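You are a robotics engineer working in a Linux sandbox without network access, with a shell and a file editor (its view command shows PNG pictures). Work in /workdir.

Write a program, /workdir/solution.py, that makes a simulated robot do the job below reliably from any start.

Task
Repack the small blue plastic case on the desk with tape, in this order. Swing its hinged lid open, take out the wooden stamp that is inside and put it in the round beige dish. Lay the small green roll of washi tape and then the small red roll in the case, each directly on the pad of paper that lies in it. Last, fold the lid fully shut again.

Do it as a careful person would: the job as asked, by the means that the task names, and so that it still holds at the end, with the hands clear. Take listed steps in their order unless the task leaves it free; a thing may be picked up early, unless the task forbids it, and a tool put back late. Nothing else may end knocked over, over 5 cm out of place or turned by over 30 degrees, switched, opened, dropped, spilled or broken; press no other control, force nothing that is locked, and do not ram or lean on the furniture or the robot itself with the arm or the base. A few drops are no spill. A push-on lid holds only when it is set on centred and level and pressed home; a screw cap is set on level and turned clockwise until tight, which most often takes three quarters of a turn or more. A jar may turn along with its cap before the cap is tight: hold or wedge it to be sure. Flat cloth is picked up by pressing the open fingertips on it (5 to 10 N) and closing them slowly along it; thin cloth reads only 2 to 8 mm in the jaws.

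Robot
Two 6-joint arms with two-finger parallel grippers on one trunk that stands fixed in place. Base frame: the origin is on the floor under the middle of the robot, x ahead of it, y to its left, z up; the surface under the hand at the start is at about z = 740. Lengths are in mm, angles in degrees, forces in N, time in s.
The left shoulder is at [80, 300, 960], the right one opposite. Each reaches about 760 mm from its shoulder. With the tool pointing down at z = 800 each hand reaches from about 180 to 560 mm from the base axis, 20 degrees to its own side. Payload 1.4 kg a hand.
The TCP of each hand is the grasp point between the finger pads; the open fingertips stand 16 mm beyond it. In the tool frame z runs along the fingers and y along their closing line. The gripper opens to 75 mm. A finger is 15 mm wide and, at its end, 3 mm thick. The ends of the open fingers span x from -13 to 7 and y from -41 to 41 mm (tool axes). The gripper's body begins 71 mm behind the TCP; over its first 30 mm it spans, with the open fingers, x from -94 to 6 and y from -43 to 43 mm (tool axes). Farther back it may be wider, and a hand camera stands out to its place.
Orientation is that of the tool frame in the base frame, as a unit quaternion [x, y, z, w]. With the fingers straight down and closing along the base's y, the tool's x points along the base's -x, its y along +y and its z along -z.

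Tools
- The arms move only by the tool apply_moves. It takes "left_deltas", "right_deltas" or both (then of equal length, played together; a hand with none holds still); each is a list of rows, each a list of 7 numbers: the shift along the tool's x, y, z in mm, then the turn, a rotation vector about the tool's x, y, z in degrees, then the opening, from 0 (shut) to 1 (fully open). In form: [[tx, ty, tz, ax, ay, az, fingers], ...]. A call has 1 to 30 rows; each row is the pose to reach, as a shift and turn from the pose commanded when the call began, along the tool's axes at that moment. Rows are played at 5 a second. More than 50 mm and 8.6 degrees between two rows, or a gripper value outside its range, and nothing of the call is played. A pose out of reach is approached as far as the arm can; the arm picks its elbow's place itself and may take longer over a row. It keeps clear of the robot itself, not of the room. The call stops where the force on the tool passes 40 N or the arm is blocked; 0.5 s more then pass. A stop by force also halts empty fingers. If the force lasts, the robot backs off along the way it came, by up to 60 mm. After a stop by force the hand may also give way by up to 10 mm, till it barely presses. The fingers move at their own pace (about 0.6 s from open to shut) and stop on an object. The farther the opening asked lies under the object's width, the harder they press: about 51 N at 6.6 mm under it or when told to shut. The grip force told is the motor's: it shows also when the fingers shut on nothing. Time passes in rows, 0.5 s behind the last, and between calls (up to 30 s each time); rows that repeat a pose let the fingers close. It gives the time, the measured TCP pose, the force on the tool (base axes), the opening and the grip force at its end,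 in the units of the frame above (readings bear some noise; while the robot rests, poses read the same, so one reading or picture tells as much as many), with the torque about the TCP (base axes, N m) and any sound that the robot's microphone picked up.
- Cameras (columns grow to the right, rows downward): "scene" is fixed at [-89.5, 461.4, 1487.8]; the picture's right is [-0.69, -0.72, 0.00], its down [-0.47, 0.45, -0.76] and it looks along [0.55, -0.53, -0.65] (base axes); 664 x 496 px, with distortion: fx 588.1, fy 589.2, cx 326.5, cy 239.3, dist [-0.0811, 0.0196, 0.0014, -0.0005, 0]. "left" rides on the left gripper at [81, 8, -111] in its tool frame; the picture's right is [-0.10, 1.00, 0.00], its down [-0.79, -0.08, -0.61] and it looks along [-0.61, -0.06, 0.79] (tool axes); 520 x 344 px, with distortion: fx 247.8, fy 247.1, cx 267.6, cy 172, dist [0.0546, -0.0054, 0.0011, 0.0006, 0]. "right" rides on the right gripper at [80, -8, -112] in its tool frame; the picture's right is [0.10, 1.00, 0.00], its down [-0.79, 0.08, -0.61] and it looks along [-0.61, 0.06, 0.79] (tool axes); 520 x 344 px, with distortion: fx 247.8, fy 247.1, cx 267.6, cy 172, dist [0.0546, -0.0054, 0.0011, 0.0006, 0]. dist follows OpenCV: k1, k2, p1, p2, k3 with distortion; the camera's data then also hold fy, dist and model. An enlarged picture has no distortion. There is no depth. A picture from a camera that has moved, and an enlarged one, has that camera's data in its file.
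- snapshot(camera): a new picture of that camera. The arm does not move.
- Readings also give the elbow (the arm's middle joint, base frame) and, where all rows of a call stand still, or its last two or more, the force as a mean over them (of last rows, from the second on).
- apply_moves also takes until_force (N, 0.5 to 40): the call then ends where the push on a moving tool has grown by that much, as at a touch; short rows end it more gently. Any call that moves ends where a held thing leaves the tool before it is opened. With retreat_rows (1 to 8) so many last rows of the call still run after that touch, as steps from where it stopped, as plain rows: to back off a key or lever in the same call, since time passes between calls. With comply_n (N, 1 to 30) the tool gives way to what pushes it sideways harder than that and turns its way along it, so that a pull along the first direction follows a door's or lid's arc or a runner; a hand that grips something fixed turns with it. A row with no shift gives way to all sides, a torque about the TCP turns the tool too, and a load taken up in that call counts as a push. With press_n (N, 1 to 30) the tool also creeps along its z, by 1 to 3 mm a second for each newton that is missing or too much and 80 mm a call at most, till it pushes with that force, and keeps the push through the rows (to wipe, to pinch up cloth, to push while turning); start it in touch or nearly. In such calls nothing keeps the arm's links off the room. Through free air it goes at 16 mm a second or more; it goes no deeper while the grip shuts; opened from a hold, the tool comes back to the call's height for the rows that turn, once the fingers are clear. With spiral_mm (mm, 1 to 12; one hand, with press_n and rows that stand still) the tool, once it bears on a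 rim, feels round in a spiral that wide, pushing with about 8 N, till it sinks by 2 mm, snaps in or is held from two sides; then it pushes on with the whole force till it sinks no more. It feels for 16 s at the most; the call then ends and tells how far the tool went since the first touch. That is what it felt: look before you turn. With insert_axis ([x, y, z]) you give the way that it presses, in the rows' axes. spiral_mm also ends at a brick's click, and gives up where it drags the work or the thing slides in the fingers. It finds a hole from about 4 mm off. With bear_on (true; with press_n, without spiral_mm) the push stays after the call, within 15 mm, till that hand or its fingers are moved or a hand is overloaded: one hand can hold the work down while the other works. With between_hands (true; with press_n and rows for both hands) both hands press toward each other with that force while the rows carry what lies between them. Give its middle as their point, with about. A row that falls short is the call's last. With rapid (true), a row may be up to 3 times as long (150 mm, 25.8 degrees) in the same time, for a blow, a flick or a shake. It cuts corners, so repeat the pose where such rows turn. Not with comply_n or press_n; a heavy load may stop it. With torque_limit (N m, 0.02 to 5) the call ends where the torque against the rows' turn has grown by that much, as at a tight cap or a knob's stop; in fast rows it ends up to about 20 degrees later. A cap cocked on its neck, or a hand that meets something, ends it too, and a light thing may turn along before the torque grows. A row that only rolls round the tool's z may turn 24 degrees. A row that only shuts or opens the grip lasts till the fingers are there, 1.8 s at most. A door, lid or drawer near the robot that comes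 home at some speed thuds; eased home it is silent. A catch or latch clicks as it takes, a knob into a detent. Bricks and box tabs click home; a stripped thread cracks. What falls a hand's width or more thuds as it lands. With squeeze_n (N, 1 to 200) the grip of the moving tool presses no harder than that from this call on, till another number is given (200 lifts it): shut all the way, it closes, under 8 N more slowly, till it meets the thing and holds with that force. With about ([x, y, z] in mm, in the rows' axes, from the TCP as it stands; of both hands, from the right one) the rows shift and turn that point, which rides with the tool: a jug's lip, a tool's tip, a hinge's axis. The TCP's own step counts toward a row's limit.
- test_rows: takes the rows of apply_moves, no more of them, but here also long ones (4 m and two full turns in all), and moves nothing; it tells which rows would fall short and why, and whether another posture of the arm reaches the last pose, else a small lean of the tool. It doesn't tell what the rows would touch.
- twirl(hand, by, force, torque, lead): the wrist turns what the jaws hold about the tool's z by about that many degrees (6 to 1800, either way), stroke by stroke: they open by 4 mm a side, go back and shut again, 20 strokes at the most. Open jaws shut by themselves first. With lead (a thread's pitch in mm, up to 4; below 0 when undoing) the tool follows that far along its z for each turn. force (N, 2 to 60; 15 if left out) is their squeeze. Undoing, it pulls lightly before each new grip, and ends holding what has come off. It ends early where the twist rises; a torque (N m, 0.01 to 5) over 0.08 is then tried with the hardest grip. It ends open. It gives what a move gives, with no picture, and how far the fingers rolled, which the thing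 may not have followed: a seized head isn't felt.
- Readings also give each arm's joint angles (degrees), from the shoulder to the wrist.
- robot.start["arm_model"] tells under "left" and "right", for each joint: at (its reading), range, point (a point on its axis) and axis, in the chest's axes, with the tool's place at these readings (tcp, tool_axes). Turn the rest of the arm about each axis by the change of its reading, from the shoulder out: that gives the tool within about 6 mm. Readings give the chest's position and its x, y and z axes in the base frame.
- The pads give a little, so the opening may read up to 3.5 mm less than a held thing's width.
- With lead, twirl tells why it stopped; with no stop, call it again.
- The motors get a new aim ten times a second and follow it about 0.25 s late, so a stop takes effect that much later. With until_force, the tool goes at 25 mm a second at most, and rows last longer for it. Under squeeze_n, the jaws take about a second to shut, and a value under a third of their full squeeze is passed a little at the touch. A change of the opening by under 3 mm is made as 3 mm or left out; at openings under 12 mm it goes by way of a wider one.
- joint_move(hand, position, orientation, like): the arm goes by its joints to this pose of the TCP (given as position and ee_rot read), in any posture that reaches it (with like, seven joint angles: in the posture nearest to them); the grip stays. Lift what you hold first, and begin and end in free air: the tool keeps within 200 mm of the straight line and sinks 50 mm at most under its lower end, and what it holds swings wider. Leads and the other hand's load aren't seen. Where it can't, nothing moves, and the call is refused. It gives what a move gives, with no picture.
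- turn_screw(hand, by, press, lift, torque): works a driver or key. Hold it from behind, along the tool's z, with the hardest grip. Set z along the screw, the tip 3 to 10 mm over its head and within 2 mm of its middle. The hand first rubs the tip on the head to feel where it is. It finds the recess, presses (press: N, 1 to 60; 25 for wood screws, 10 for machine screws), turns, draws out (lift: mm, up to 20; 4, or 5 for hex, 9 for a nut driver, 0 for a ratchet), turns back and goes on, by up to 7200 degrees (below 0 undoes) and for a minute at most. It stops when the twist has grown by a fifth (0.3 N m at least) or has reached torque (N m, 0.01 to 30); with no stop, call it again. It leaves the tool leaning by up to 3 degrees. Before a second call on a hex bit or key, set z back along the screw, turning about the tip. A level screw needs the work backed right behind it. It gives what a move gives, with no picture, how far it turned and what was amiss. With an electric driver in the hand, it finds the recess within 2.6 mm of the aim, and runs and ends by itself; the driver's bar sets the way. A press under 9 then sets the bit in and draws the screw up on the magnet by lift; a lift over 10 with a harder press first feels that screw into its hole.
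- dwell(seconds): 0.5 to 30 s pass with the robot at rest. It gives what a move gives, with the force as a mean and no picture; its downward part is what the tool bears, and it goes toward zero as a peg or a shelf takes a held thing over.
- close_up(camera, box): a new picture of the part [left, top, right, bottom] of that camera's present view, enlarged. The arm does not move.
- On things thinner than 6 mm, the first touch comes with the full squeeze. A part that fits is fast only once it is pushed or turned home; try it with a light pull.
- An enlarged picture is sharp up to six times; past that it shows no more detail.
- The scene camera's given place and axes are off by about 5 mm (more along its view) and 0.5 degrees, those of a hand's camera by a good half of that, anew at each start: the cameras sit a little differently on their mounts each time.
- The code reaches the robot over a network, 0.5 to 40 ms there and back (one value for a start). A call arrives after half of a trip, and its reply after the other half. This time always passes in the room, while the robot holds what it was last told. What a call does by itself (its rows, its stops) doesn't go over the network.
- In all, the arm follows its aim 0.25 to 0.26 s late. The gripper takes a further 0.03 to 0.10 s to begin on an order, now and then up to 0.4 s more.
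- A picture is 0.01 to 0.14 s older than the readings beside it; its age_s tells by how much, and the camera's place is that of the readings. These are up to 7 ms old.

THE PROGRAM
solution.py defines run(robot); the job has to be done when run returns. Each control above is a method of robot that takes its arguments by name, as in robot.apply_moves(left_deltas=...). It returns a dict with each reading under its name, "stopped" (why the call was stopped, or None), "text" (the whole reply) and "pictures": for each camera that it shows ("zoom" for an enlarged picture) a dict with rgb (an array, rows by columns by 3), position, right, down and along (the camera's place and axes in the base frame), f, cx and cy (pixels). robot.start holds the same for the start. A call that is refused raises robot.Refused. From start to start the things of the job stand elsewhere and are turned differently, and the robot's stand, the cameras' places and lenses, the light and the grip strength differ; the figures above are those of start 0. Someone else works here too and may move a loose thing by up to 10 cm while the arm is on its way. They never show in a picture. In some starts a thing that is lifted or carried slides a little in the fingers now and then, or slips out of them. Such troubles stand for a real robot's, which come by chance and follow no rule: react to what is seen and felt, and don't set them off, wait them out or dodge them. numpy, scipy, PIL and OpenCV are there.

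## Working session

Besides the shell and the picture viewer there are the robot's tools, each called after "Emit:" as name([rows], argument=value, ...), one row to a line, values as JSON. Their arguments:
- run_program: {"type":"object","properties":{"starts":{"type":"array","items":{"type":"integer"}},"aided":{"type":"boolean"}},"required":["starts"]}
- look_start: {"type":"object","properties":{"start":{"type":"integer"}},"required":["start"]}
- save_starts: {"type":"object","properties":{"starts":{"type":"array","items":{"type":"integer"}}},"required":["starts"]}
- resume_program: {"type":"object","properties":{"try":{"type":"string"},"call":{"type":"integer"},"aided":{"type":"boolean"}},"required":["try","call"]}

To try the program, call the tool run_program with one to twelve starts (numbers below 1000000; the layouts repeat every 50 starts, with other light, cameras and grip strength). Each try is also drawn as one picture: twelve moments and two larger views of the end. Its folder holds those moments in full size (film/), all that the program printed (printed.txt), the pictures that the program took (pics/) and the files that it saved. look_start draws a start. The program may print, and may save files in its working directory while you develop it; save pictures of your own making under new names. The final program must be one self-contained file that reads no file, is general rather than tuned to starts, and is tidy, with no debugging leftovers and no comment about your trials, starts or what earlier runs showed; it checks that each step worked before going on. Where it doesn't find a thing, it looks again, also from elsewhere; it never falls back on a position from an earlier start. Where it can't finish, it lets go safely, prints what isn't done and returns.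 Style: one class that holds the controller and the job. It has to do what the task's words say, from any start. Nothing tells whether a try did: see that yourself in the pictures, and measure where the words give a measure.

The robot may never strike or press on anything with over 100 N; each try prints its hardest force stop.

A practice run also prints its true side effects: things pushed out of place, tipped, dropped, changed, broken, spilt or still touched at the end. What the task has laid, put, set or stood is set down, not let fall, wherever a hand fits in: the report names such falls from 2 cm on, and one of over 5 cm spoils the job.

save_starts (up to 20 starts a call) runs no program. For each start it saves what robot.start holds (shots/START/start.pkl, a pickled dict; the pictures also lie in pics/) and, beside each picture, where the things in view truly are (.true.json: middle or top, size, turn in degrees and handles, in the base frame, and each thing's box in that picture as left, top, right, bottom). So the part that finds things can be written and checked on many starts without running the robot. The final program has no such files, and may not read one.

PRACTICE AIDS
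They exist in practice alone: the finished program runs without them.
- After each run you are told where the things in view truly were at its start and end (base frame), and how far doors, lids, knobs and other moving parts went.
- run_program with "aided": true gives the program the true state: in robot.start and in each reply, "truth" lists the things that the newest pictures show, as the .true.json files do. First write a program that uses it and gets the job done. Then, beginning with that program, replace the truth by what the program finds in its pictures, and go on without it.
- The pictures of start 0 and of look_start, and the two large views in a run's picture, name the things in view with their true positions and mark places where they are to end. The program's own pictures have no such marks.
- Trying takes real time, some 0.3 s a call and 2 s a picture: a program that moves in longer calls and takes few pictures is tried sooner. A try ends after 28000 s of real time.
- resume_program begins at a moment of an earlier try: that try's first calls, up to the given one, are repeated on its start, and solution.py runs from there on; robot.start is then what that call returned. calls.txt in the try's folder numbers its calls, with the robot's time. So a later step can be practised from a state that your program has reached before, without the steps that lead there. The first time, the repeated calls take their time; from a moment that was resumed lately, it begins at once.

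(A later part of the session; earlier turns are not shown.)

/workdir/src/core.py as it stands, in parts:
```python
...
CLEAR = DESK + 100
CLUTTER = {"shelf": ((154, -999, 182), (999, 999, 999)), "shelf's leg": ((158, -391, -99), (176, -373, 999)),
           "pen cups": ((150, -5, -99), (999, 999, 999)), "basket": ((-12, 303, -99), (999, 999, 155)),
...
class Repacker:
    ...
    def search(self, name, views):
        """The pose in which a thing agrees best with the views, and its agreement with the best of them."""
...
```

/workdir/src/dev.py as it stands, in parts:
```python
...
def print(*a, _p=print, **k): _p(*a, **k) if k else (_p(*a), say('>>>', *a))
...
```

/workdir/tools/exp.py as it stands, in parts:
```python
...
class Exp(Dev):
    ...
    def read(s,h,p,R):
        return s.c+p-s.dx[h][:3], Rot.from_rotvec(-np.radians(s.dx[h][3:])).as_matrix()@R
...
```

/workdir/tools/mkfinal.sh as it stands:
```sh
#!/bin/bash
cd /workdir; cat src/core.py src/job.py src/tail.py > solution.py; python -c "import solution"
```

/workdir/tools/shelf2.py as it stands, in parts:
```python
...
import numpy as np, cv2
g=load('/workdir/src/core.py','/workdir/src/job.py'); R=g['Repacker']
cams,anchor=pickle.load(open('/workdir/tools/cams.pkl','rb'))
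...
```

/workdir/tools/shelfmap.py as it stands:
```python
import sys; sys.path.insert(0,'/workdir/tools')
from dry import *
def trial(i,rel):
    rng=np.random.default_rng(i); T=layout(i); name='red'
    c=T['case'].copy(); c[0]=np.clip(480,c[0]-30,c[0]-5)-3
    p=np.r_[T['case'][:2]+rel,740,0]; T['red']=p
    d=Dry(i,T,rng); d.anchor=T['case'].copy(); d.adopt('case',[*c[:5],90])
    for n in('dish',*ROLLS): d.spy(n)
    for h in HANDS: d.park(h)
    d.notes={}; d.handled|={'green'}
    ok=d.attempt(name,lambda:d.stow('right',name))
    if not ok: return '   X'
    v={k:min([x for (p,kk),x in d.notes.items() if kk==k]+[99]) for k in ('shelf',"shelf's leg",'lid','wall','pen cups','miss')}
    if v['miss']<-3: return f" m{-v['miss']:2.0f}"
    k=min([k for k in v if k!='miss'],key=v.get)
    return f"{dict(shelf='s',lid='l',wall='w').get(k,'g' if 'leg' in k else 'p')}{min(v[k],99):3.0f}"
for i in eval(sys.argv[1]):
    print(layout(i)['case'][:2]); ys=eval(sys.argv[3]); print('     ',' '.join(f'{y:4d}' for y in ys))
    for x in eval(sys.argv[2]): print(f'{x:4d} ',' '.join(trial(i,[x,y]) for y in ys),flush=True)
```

```bash
cd /workdir && cut -c1-190 runs/083_start1045/out.txt | head -60; ls runs/083_start1045 runs/083_start1045/film
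```

```text
== stow right red
== pick right red
== sight right red
  #1 276.0 r tcp [ 390.4 -306.6  833.6] err [-1.4  0.1 -1.4] defl 4 F [-0.8, -0.1, 1.4] w 75.0 0.1
#2 see r red ok 0.85>0.87 [22/22 22/22 22/22 22/22 23/23 23/23] [ 591.8 -306.4  740.     0. ] d [ 1.8  7.6 -0. ] yaw 72.0 tilt 0
  #3 282.3 r tcp [ 557.8 -308.2  791.1] err [-1.8 -1.8  2. ] defl 6 F [-9.7, 0.5, 3.7] w 68.9 0.1
#4 see r red ok 0.94>0.93 [42/42 42/42 42/42 42/42 42/42 42/42] [ 591.5 -306.4  740.     0. ] d [ 1.5  7.6 -0. ] yaw 72.0 tilt 0
  #5 283.9 r tcp [ 567.4 -309.   787.1] err [-1.9 -2.5  3.4] defl 7 F [-8.1, -0.4, 3.9] w 69.1 0.1
#6 see r red ok 0.92>0.92 [45/46 45/46 45/46 45/46 46/46 46/46] [ 591.3 -306.5  740.     0. ] d [ 1.3  7.5 -0. ] yaw 72.0 tilt 0
  #7 285.7 r tcp [ 578.1 -309.8  774.8] err [-0.2 -3.3  4.8] defl 8 F [-5.8, -0.4, 3.1] w 69.1 0.4
  #8 286.6 r tcp [ 576.  -308.7  765.9] err [-2.3 -2.2 -4. ] defl 4 F [-8.2, 0.0, 3.2] w 68.9 0.1
  #9 287.5 r tcp [ 575.4 -307.1  765.9] err [-2.9 -0.7 -4. ] defl 13 F [-2.5, 0.5, -2.4] w 69.1 0.0
  #10 288.5 r tcp [ 575.1 -309.1  765.9] err [-3.2 -2.6 -4.1] defl 16 F [-5.3, 0.8, -0.1] w 69.1 0.0
  #11 289.8 r tcp [ 581.1 -309.8  766.9] err [ 2.9 -3.3  9. ] defl 10 F [-11.1, 0.8, 6.6] w 68.9 0.0
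  #12 292.7 r tcp [ 587.1 -305.9  766.1] err [8.8 0.5 8.1] defl 8 F [-3.2, -0.5, 2.6] w 43.5 15.1
  #13 299.2 r tcp [412.3   5.3 845.7] err  defl 0 F [1.3, 0.8, 0.0] w 27.7 0.0 STOP !!stopped in row 29 (right hand): the held thing left the tool; the commanded pose is now the measured one
>>> Trying to red: stopped in row 29 (right hand): the held thing left the tool; the commanded pose is now the measured one
== back_off
  #14 300.3 l tcp [355.7 287.4 924.6] err [-0.   0.  -0.1] defl 0 F [0.2, 0.1, 0.2] w 74.5 0.0
  #15 301.5 r tcp [411.9   5.7 845.8] err [-0.2  0.3  0.1] defl 0 F [-0.2, 0.0, -0.4] w 0.0 15.5
== stow right red
  #16 305.4 r tcp [341.7  -4.7 887.3] err [-0.  -0.4 -3.4] defl 6 F [3.8, 2.8, 1.0] w 75.0 0.2
#17 see r case ok 0.92>0.75 [210/210 210/210 210/210 210/210 210/210 210/210 123/130 211/212 212/212 80/81 123/130 211/212 211/212] [400.7  21.1 740.2  -1.4   0.   91.1] dpiv [-4.3  3.3  0.2
#17 in_case red ok [418.2   0.7 756.2   0. ] off berth [-7.   0.2] d [-4.8  1.7  0.2] yaw 55.0 tilt 0
  #18 310.6 r tcp [ 357.5 -242.8  925.2] err [ 0.8 -0.6 -0.4] defl 2 F [2.9, 0.0, 0.7] w 75.0 0.1
== shut_lid
  #19 312.2 r tcp [ 354.9 -242.3  924.8] err [-1.8 -0.1 -0.8] defl 2 F [0.3, -0.2, -1.2] w 75.0 0.0
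  #20 315.9 l tcp [342.2  49.2 889.5] err [-0.7 -0.  -1.2] defl 3 F [3.7, -3.0, -0.4] w 74.5 0.1
#21 see l case ok 0.98>0.98 [144/145 144/145 144/145 105/105 144/145 144/145 67/68 94/95 145/145 68/70 105/110 67/69 102/108] [400.3  21.3 740.2  -1.4   0.   91.5] dpiv [-4.7  3.5  0.2] dtab
== lower_lid left
  #22 320.6 l tcp [459.   47.3 972.5] err [-0.7 -0.   1.8] defl 7 F [-0.8, -0.3, 1.8] w 55.6 0.1
  #23 322.6 l tcp [474.8  20.5 937.4] err [-1.6  1.1 -2.2] defl 4 F [-3.2, 3.7, 0.0] w 55.6 0.1
  #24 324.9 l tcp [478.8  18.7 939.8] err [ 2.4 -0.7  0.2] defl 2 F [-2.9, 1.9, -0.6] w 31.7 0.0
  #25 329.6 l tcp [326.3  25.2 829.2] err [-2.5  2.1 -4.3] defl 1 F [-0.6, 2.5, 0.9] w 28.8 0.4
  #26 332.4 l tcp [301.8  26.5 838.6] err [-0.2 -0.3 -0.5] defl 4 F [2.1, -3.3, -1.7] w 37.8 0.0
  #27 337.3 l tcp [341.5  51.1 889. ] err [-1.   1.6 -1.7] defl 4 F [3.6, -1.8, -0.8] w 74.8 0.0
#28 see l case ok 0.91>0.92 [85/85 90/90 112/113 85/85 90/90 112/113 85/85 90/90 112/113 61/62 85/85 85/85 85/85 80/80 87/88 100/100 80/80 87/88 100/100 80/80 87/88 100/100 60/60 80/80 80/80
== press_lid left
  #29 341.0 l tcp [343.7  21.4 849.9] err [ 0.6 -2.2 -1. ] defl 2 F [-5.0, 4.9, 0.2] w 56.7 0.1
#30 see l case ok 0.86>0.80 [142/142 142/142 142/142 142/142 142/142 49/67 72/73 72/72 72/72 73/73 73/73 72/73 72/73 124/124 124/124 124/125 124/125 125/126 39/56 75/75 75/75 72/72 75/75 75/
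  #31 344.7 l tcp [340.8  23.2 825.2] err [-1.9 -0.6  7.3] defl 13 F [0.6, -1.7, 5.9] w 19.7 0.0
  #32 346.4 l tcp [341.3  22.5 824.7] err [-1.4 -1.3  8.9] defl 31 F [-2.2, 2.6, 12.4] w 19.7 0.2
  #33 348.0 l tcp [341.1  21.4 820.9] err [-1.5 -2.4  5. ] defl 43 F [0.5, 0.9, 15.9] w 19.7 0.0 !!heard: click
  #34 350.1 l tcp [341.1  22.1 845.2] err [-1.5 -1.7 -0.6] defl 7 F [0.6, 0.0, -2.5] w 19.7 0.0
  #35 352.9 l tcp [328.9 132.8 863.6] err [-0.  -0.   0.7] defl 2 F [1.2, 0.4, 0.1] w 75.0 0.1
  #35 352.9 r tcp [321.8 -87.9 861.6] err [-0.8 -1.3 -1.3] defl 5 F [0.6, -0.9, 1.9] w 75.0 0.0
#36 see l case ok 0.90>0.92 [94/95 94/95 95/95 95/95 95/95 95/95 97/97 97/97 97/97 96/96 38/39 97/97 97/97 109/109 109/109 109/109 109/109 109/109 109/109 111/111 111/111 110/110 110/110 44/
#37 see r case ok 0.91>0.85 [128/129 128/129 128/129 128/129 128/129 128/129 131/131 131/131 131/131 131/131 40/41 131/131 131/131 114/114 114/114 114/114 114/114 114/114 114/114 116/116 116
== withdraw
  #38 360.4 l tcp [356.9 288.  925.3] err [ 0.2  0.1 -0.3] defl 2 F [2.9, -1.3, 0.3] w 75.0 0.1
  #39 364.1 r tcp [ 355.4 -242.4  925.6] err [-1.2 -0.3 -0.1] defl 3 F [3.4, 0.2, 0.8] w 75.0 0.1
>>> left: []
runs/083_start1045:
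calls.txt
events.pkl
film
film.png
log.pkl
out.txt
pics
printed.txt
solution.py
v002_right_red.jpg
v004_right_red.jpg
v006_right_red.jpg
v017_right_case.jpg
v021_left_case.jpg
v028_left_case.jpg
v030_left_case.jpg
v036_left_case.jpg
v037_right_case.jpg

runs/083_start1045/film:
00_0s.png
01_24s.png
02_47s.png
03_70s.png
04_92s.png
05_116s.png
06_143s.png
07_174s.png
08_208s.png
09_262s.png
10_311s.png
11_364s.png
```

View /workdir/runs/083_start1045/film.png

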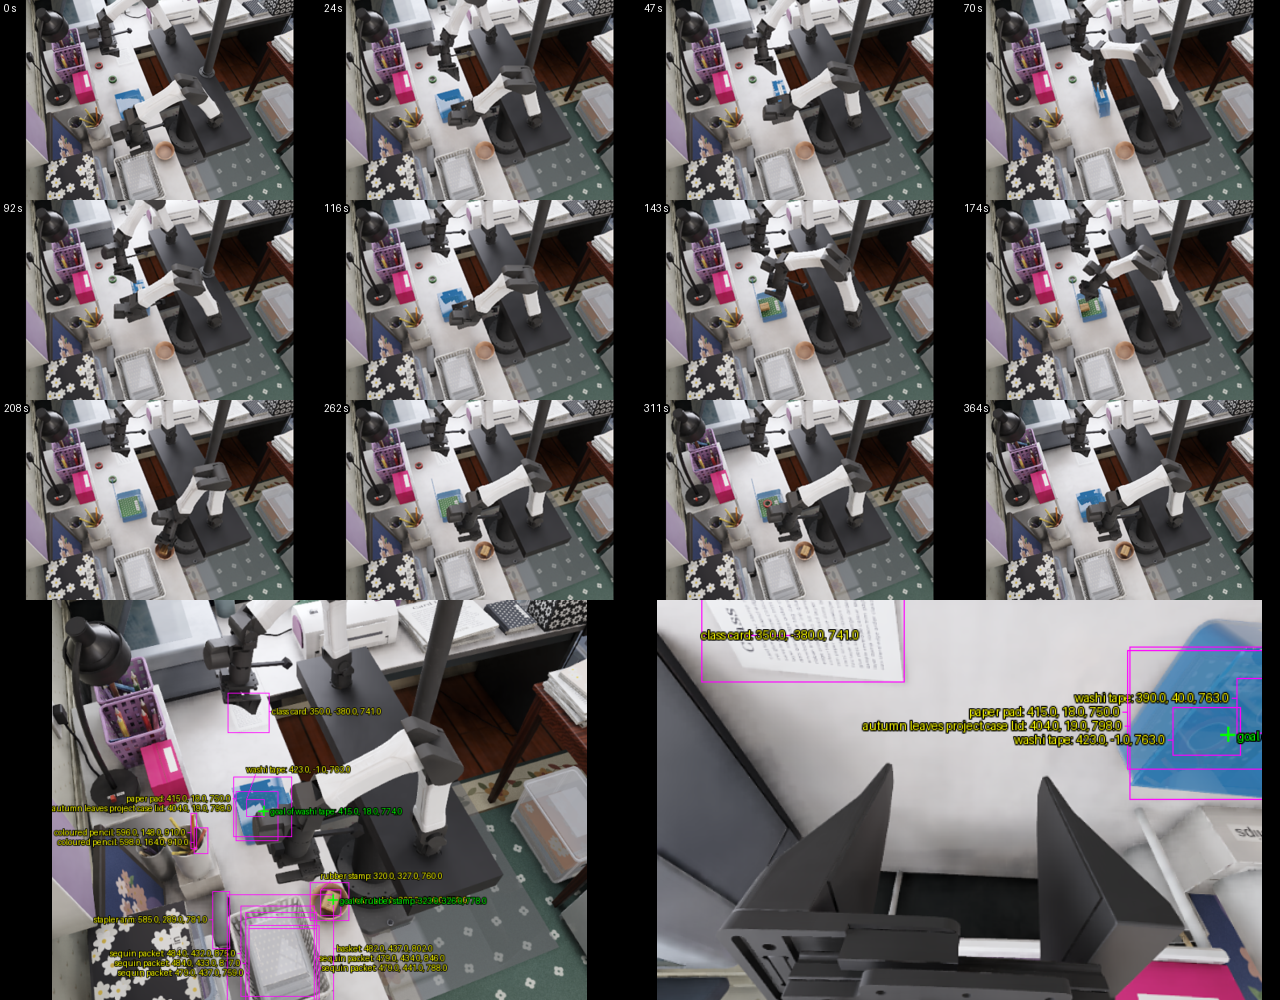

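```bash
cd /workdir && python - <<'E'
import cv2,numpy as np
ims=[cv2.imread(f'runs/083_start1045/film/{f}.png') for f in('09_262s','10_311s')]
print(ims[0].shape)
out=np.hstack([cv2.resize(i[20:300,20:300],None,fx=2.6,fy=2.6,interpolation=cv2.INTER_CUBIC) for i in ims])
v=np.hstack([cv2.resize(cv2.imread(f'runs/083_start1045/{f}.jpg'),(728,482)) for f in('v004_right_red','v006_right_red')])
cv2.imwrite('view/s.jpg',np.vstack([out,v]))
E
```

```text
(400, 640, 3)
```

View /workdir/view/s.jpg

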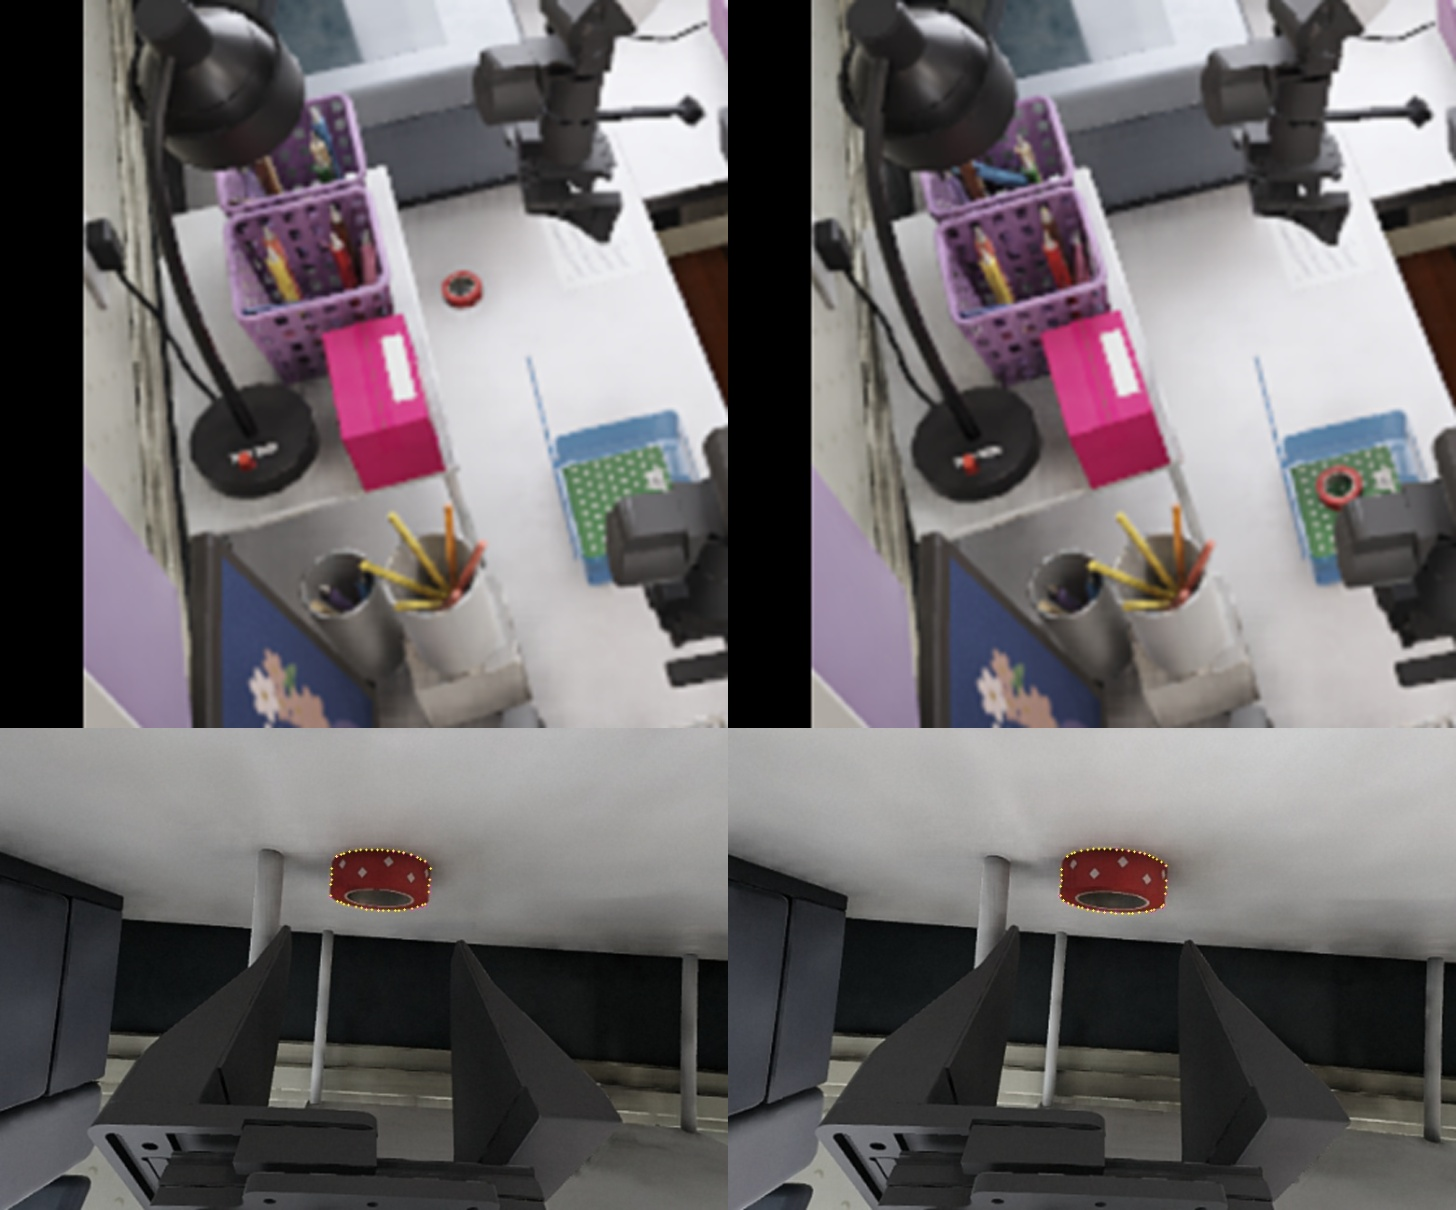

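```bash
cd /workdir && python - <<'E'
c=open('src/core.py').read()
old='''{"shelf": ((154, -999, 182), (999, 999, 999)), "shelf's leg": ((158, -391, -99), (176, -373, 999)),'''
new='''{"shelf": ((146, -999, 176), (999, 999, 999)), "shelf's leg": ((147, -403, -99), (999, -361, 999)),'''
assert old in c
open('src/core.py','w').write(c.replace(old,new))
E
python - <<'E'
import glob,re,numpy as np
rows=[]
for f in sorted(glob.glob('/workdir/runs/0[6-8]*/out.txt')):
    L=open(f).read().split('\n'); what=None
    for i,l in enumerate(L):
        if l.startswith('== pick'): what=l.split()[-1]
        m=re.search(r'err \[([^\]]*)\].* w ([\d.]+) ([\d.]+)',l)
        if what and m and float(m.group(3))>5:
            e=np.array(m.group(1).split(),float); rows.append((what,*e,float(m.group(2)),f.split('/')[-2])); what=None
for w in('stamp','green','red'):
    R=[r for r in rows if r[0]==w]; A=np.array([r[1:5] for r in R])
    print(w,len(R)); print(np.percentile(A,[0,5,50,95,100],axis=0).round(1))
    print([(r[5],r[3],r[4]) for r in R if r[3]>4])
E
(timeout 500 python tools/shelfmap.py "[45]" "[104,118,132,146,160,172,180]" "range(-480,-60,30)" > /tmp/m1.txt 2>&1); cat /tmp/m1.txt
```

```text
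stamp 100
[[ -6.8  -5.  -10.6   0. ]
 [ -1.8  -2.1  -2.9  35.5]
 [  0.1  -0.4  -0.5  35.6]
 [  7.2   1.    5.9  49.9]
 [ 14.    7.2  14.3  50.2]]
[('060_start82', np.float64(5.0), 35.5), ('061_start84', np.float64(14.3), 49.3), ('062_start82', np.float64(11.5), 0.0), ('062_start82', np.float64(5.8), 49.9), ('063_start82', np.float64(7.5), 35.8), ('063_start84', np.float64(7.5), 49.9), ('063_start84', np.float64(10.5), 49.3)]
green 52
[[-1.7 -1.1 -1.8 43.9]
 [-1.3 -0.7 -1.  44. ]
 [ 1.6  0.6  0.4 45.8]
 [ 3.5  2.   1.7 47.2]
 [ 4.2  3.1  2.8 47.3]]
[]
red 46
[[-1.4 -2.7 -1.8 43.5]
 [-0.9 -1.6 -0.4 43.7]
 [ 2.2  0.   1.2 44.5]
 [ 3.9  1.1  2.8 47. ]
 [ 8.8  2.2  8.1 47.2]]
[('083_start1045', np.float64(8.1), 43.5)]
[410.  20.]
      -480 -450 -420 -390 -360 -330 -300 -270 -240 -210 -180 -150 -120  -90
 104  s  4 w 13 w 13 w 13 w 13 w 13 w 13 w 13 w 13 w 13 w 13 s  3 s  3 s -5
 118  s -5 g 12 g 12 w 13 g  9 w 13 w 13 w 13 w 13 w 13 w 13 s  1 s  1 w  4
 132  s -3 g  6 s  6 g  5 g  5 w 13 g 13 w 13 w 13 w 13 w 13 s  2 w 11 w  5
 146     X g  0 g  5 g -1 g -0 g  1 g  5 w 13 w 13 w 13 w 13 w 13 s 12 s  5
 160     X g -4 g -6    X g-11 g -2 g -0 s  2 s  1 s  1 s  0 s  0 s  0 s  6
 172     X    X    X    X    X    X s -5 s -2 s -3 s -3 s -4 s -4 s -4 s -6
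 180     X    X    X    X    X    X s -9 s-10 s-11    X    X    X    X    X
```

```bash
cd /workdir && mkdir -p keep/src_084 && cp src/*.py keep/src_084/ && tools/mkfinal.sh && wc -l solution.py && awk 'length>120' solution.py
```

```text
1445 solution.py
```

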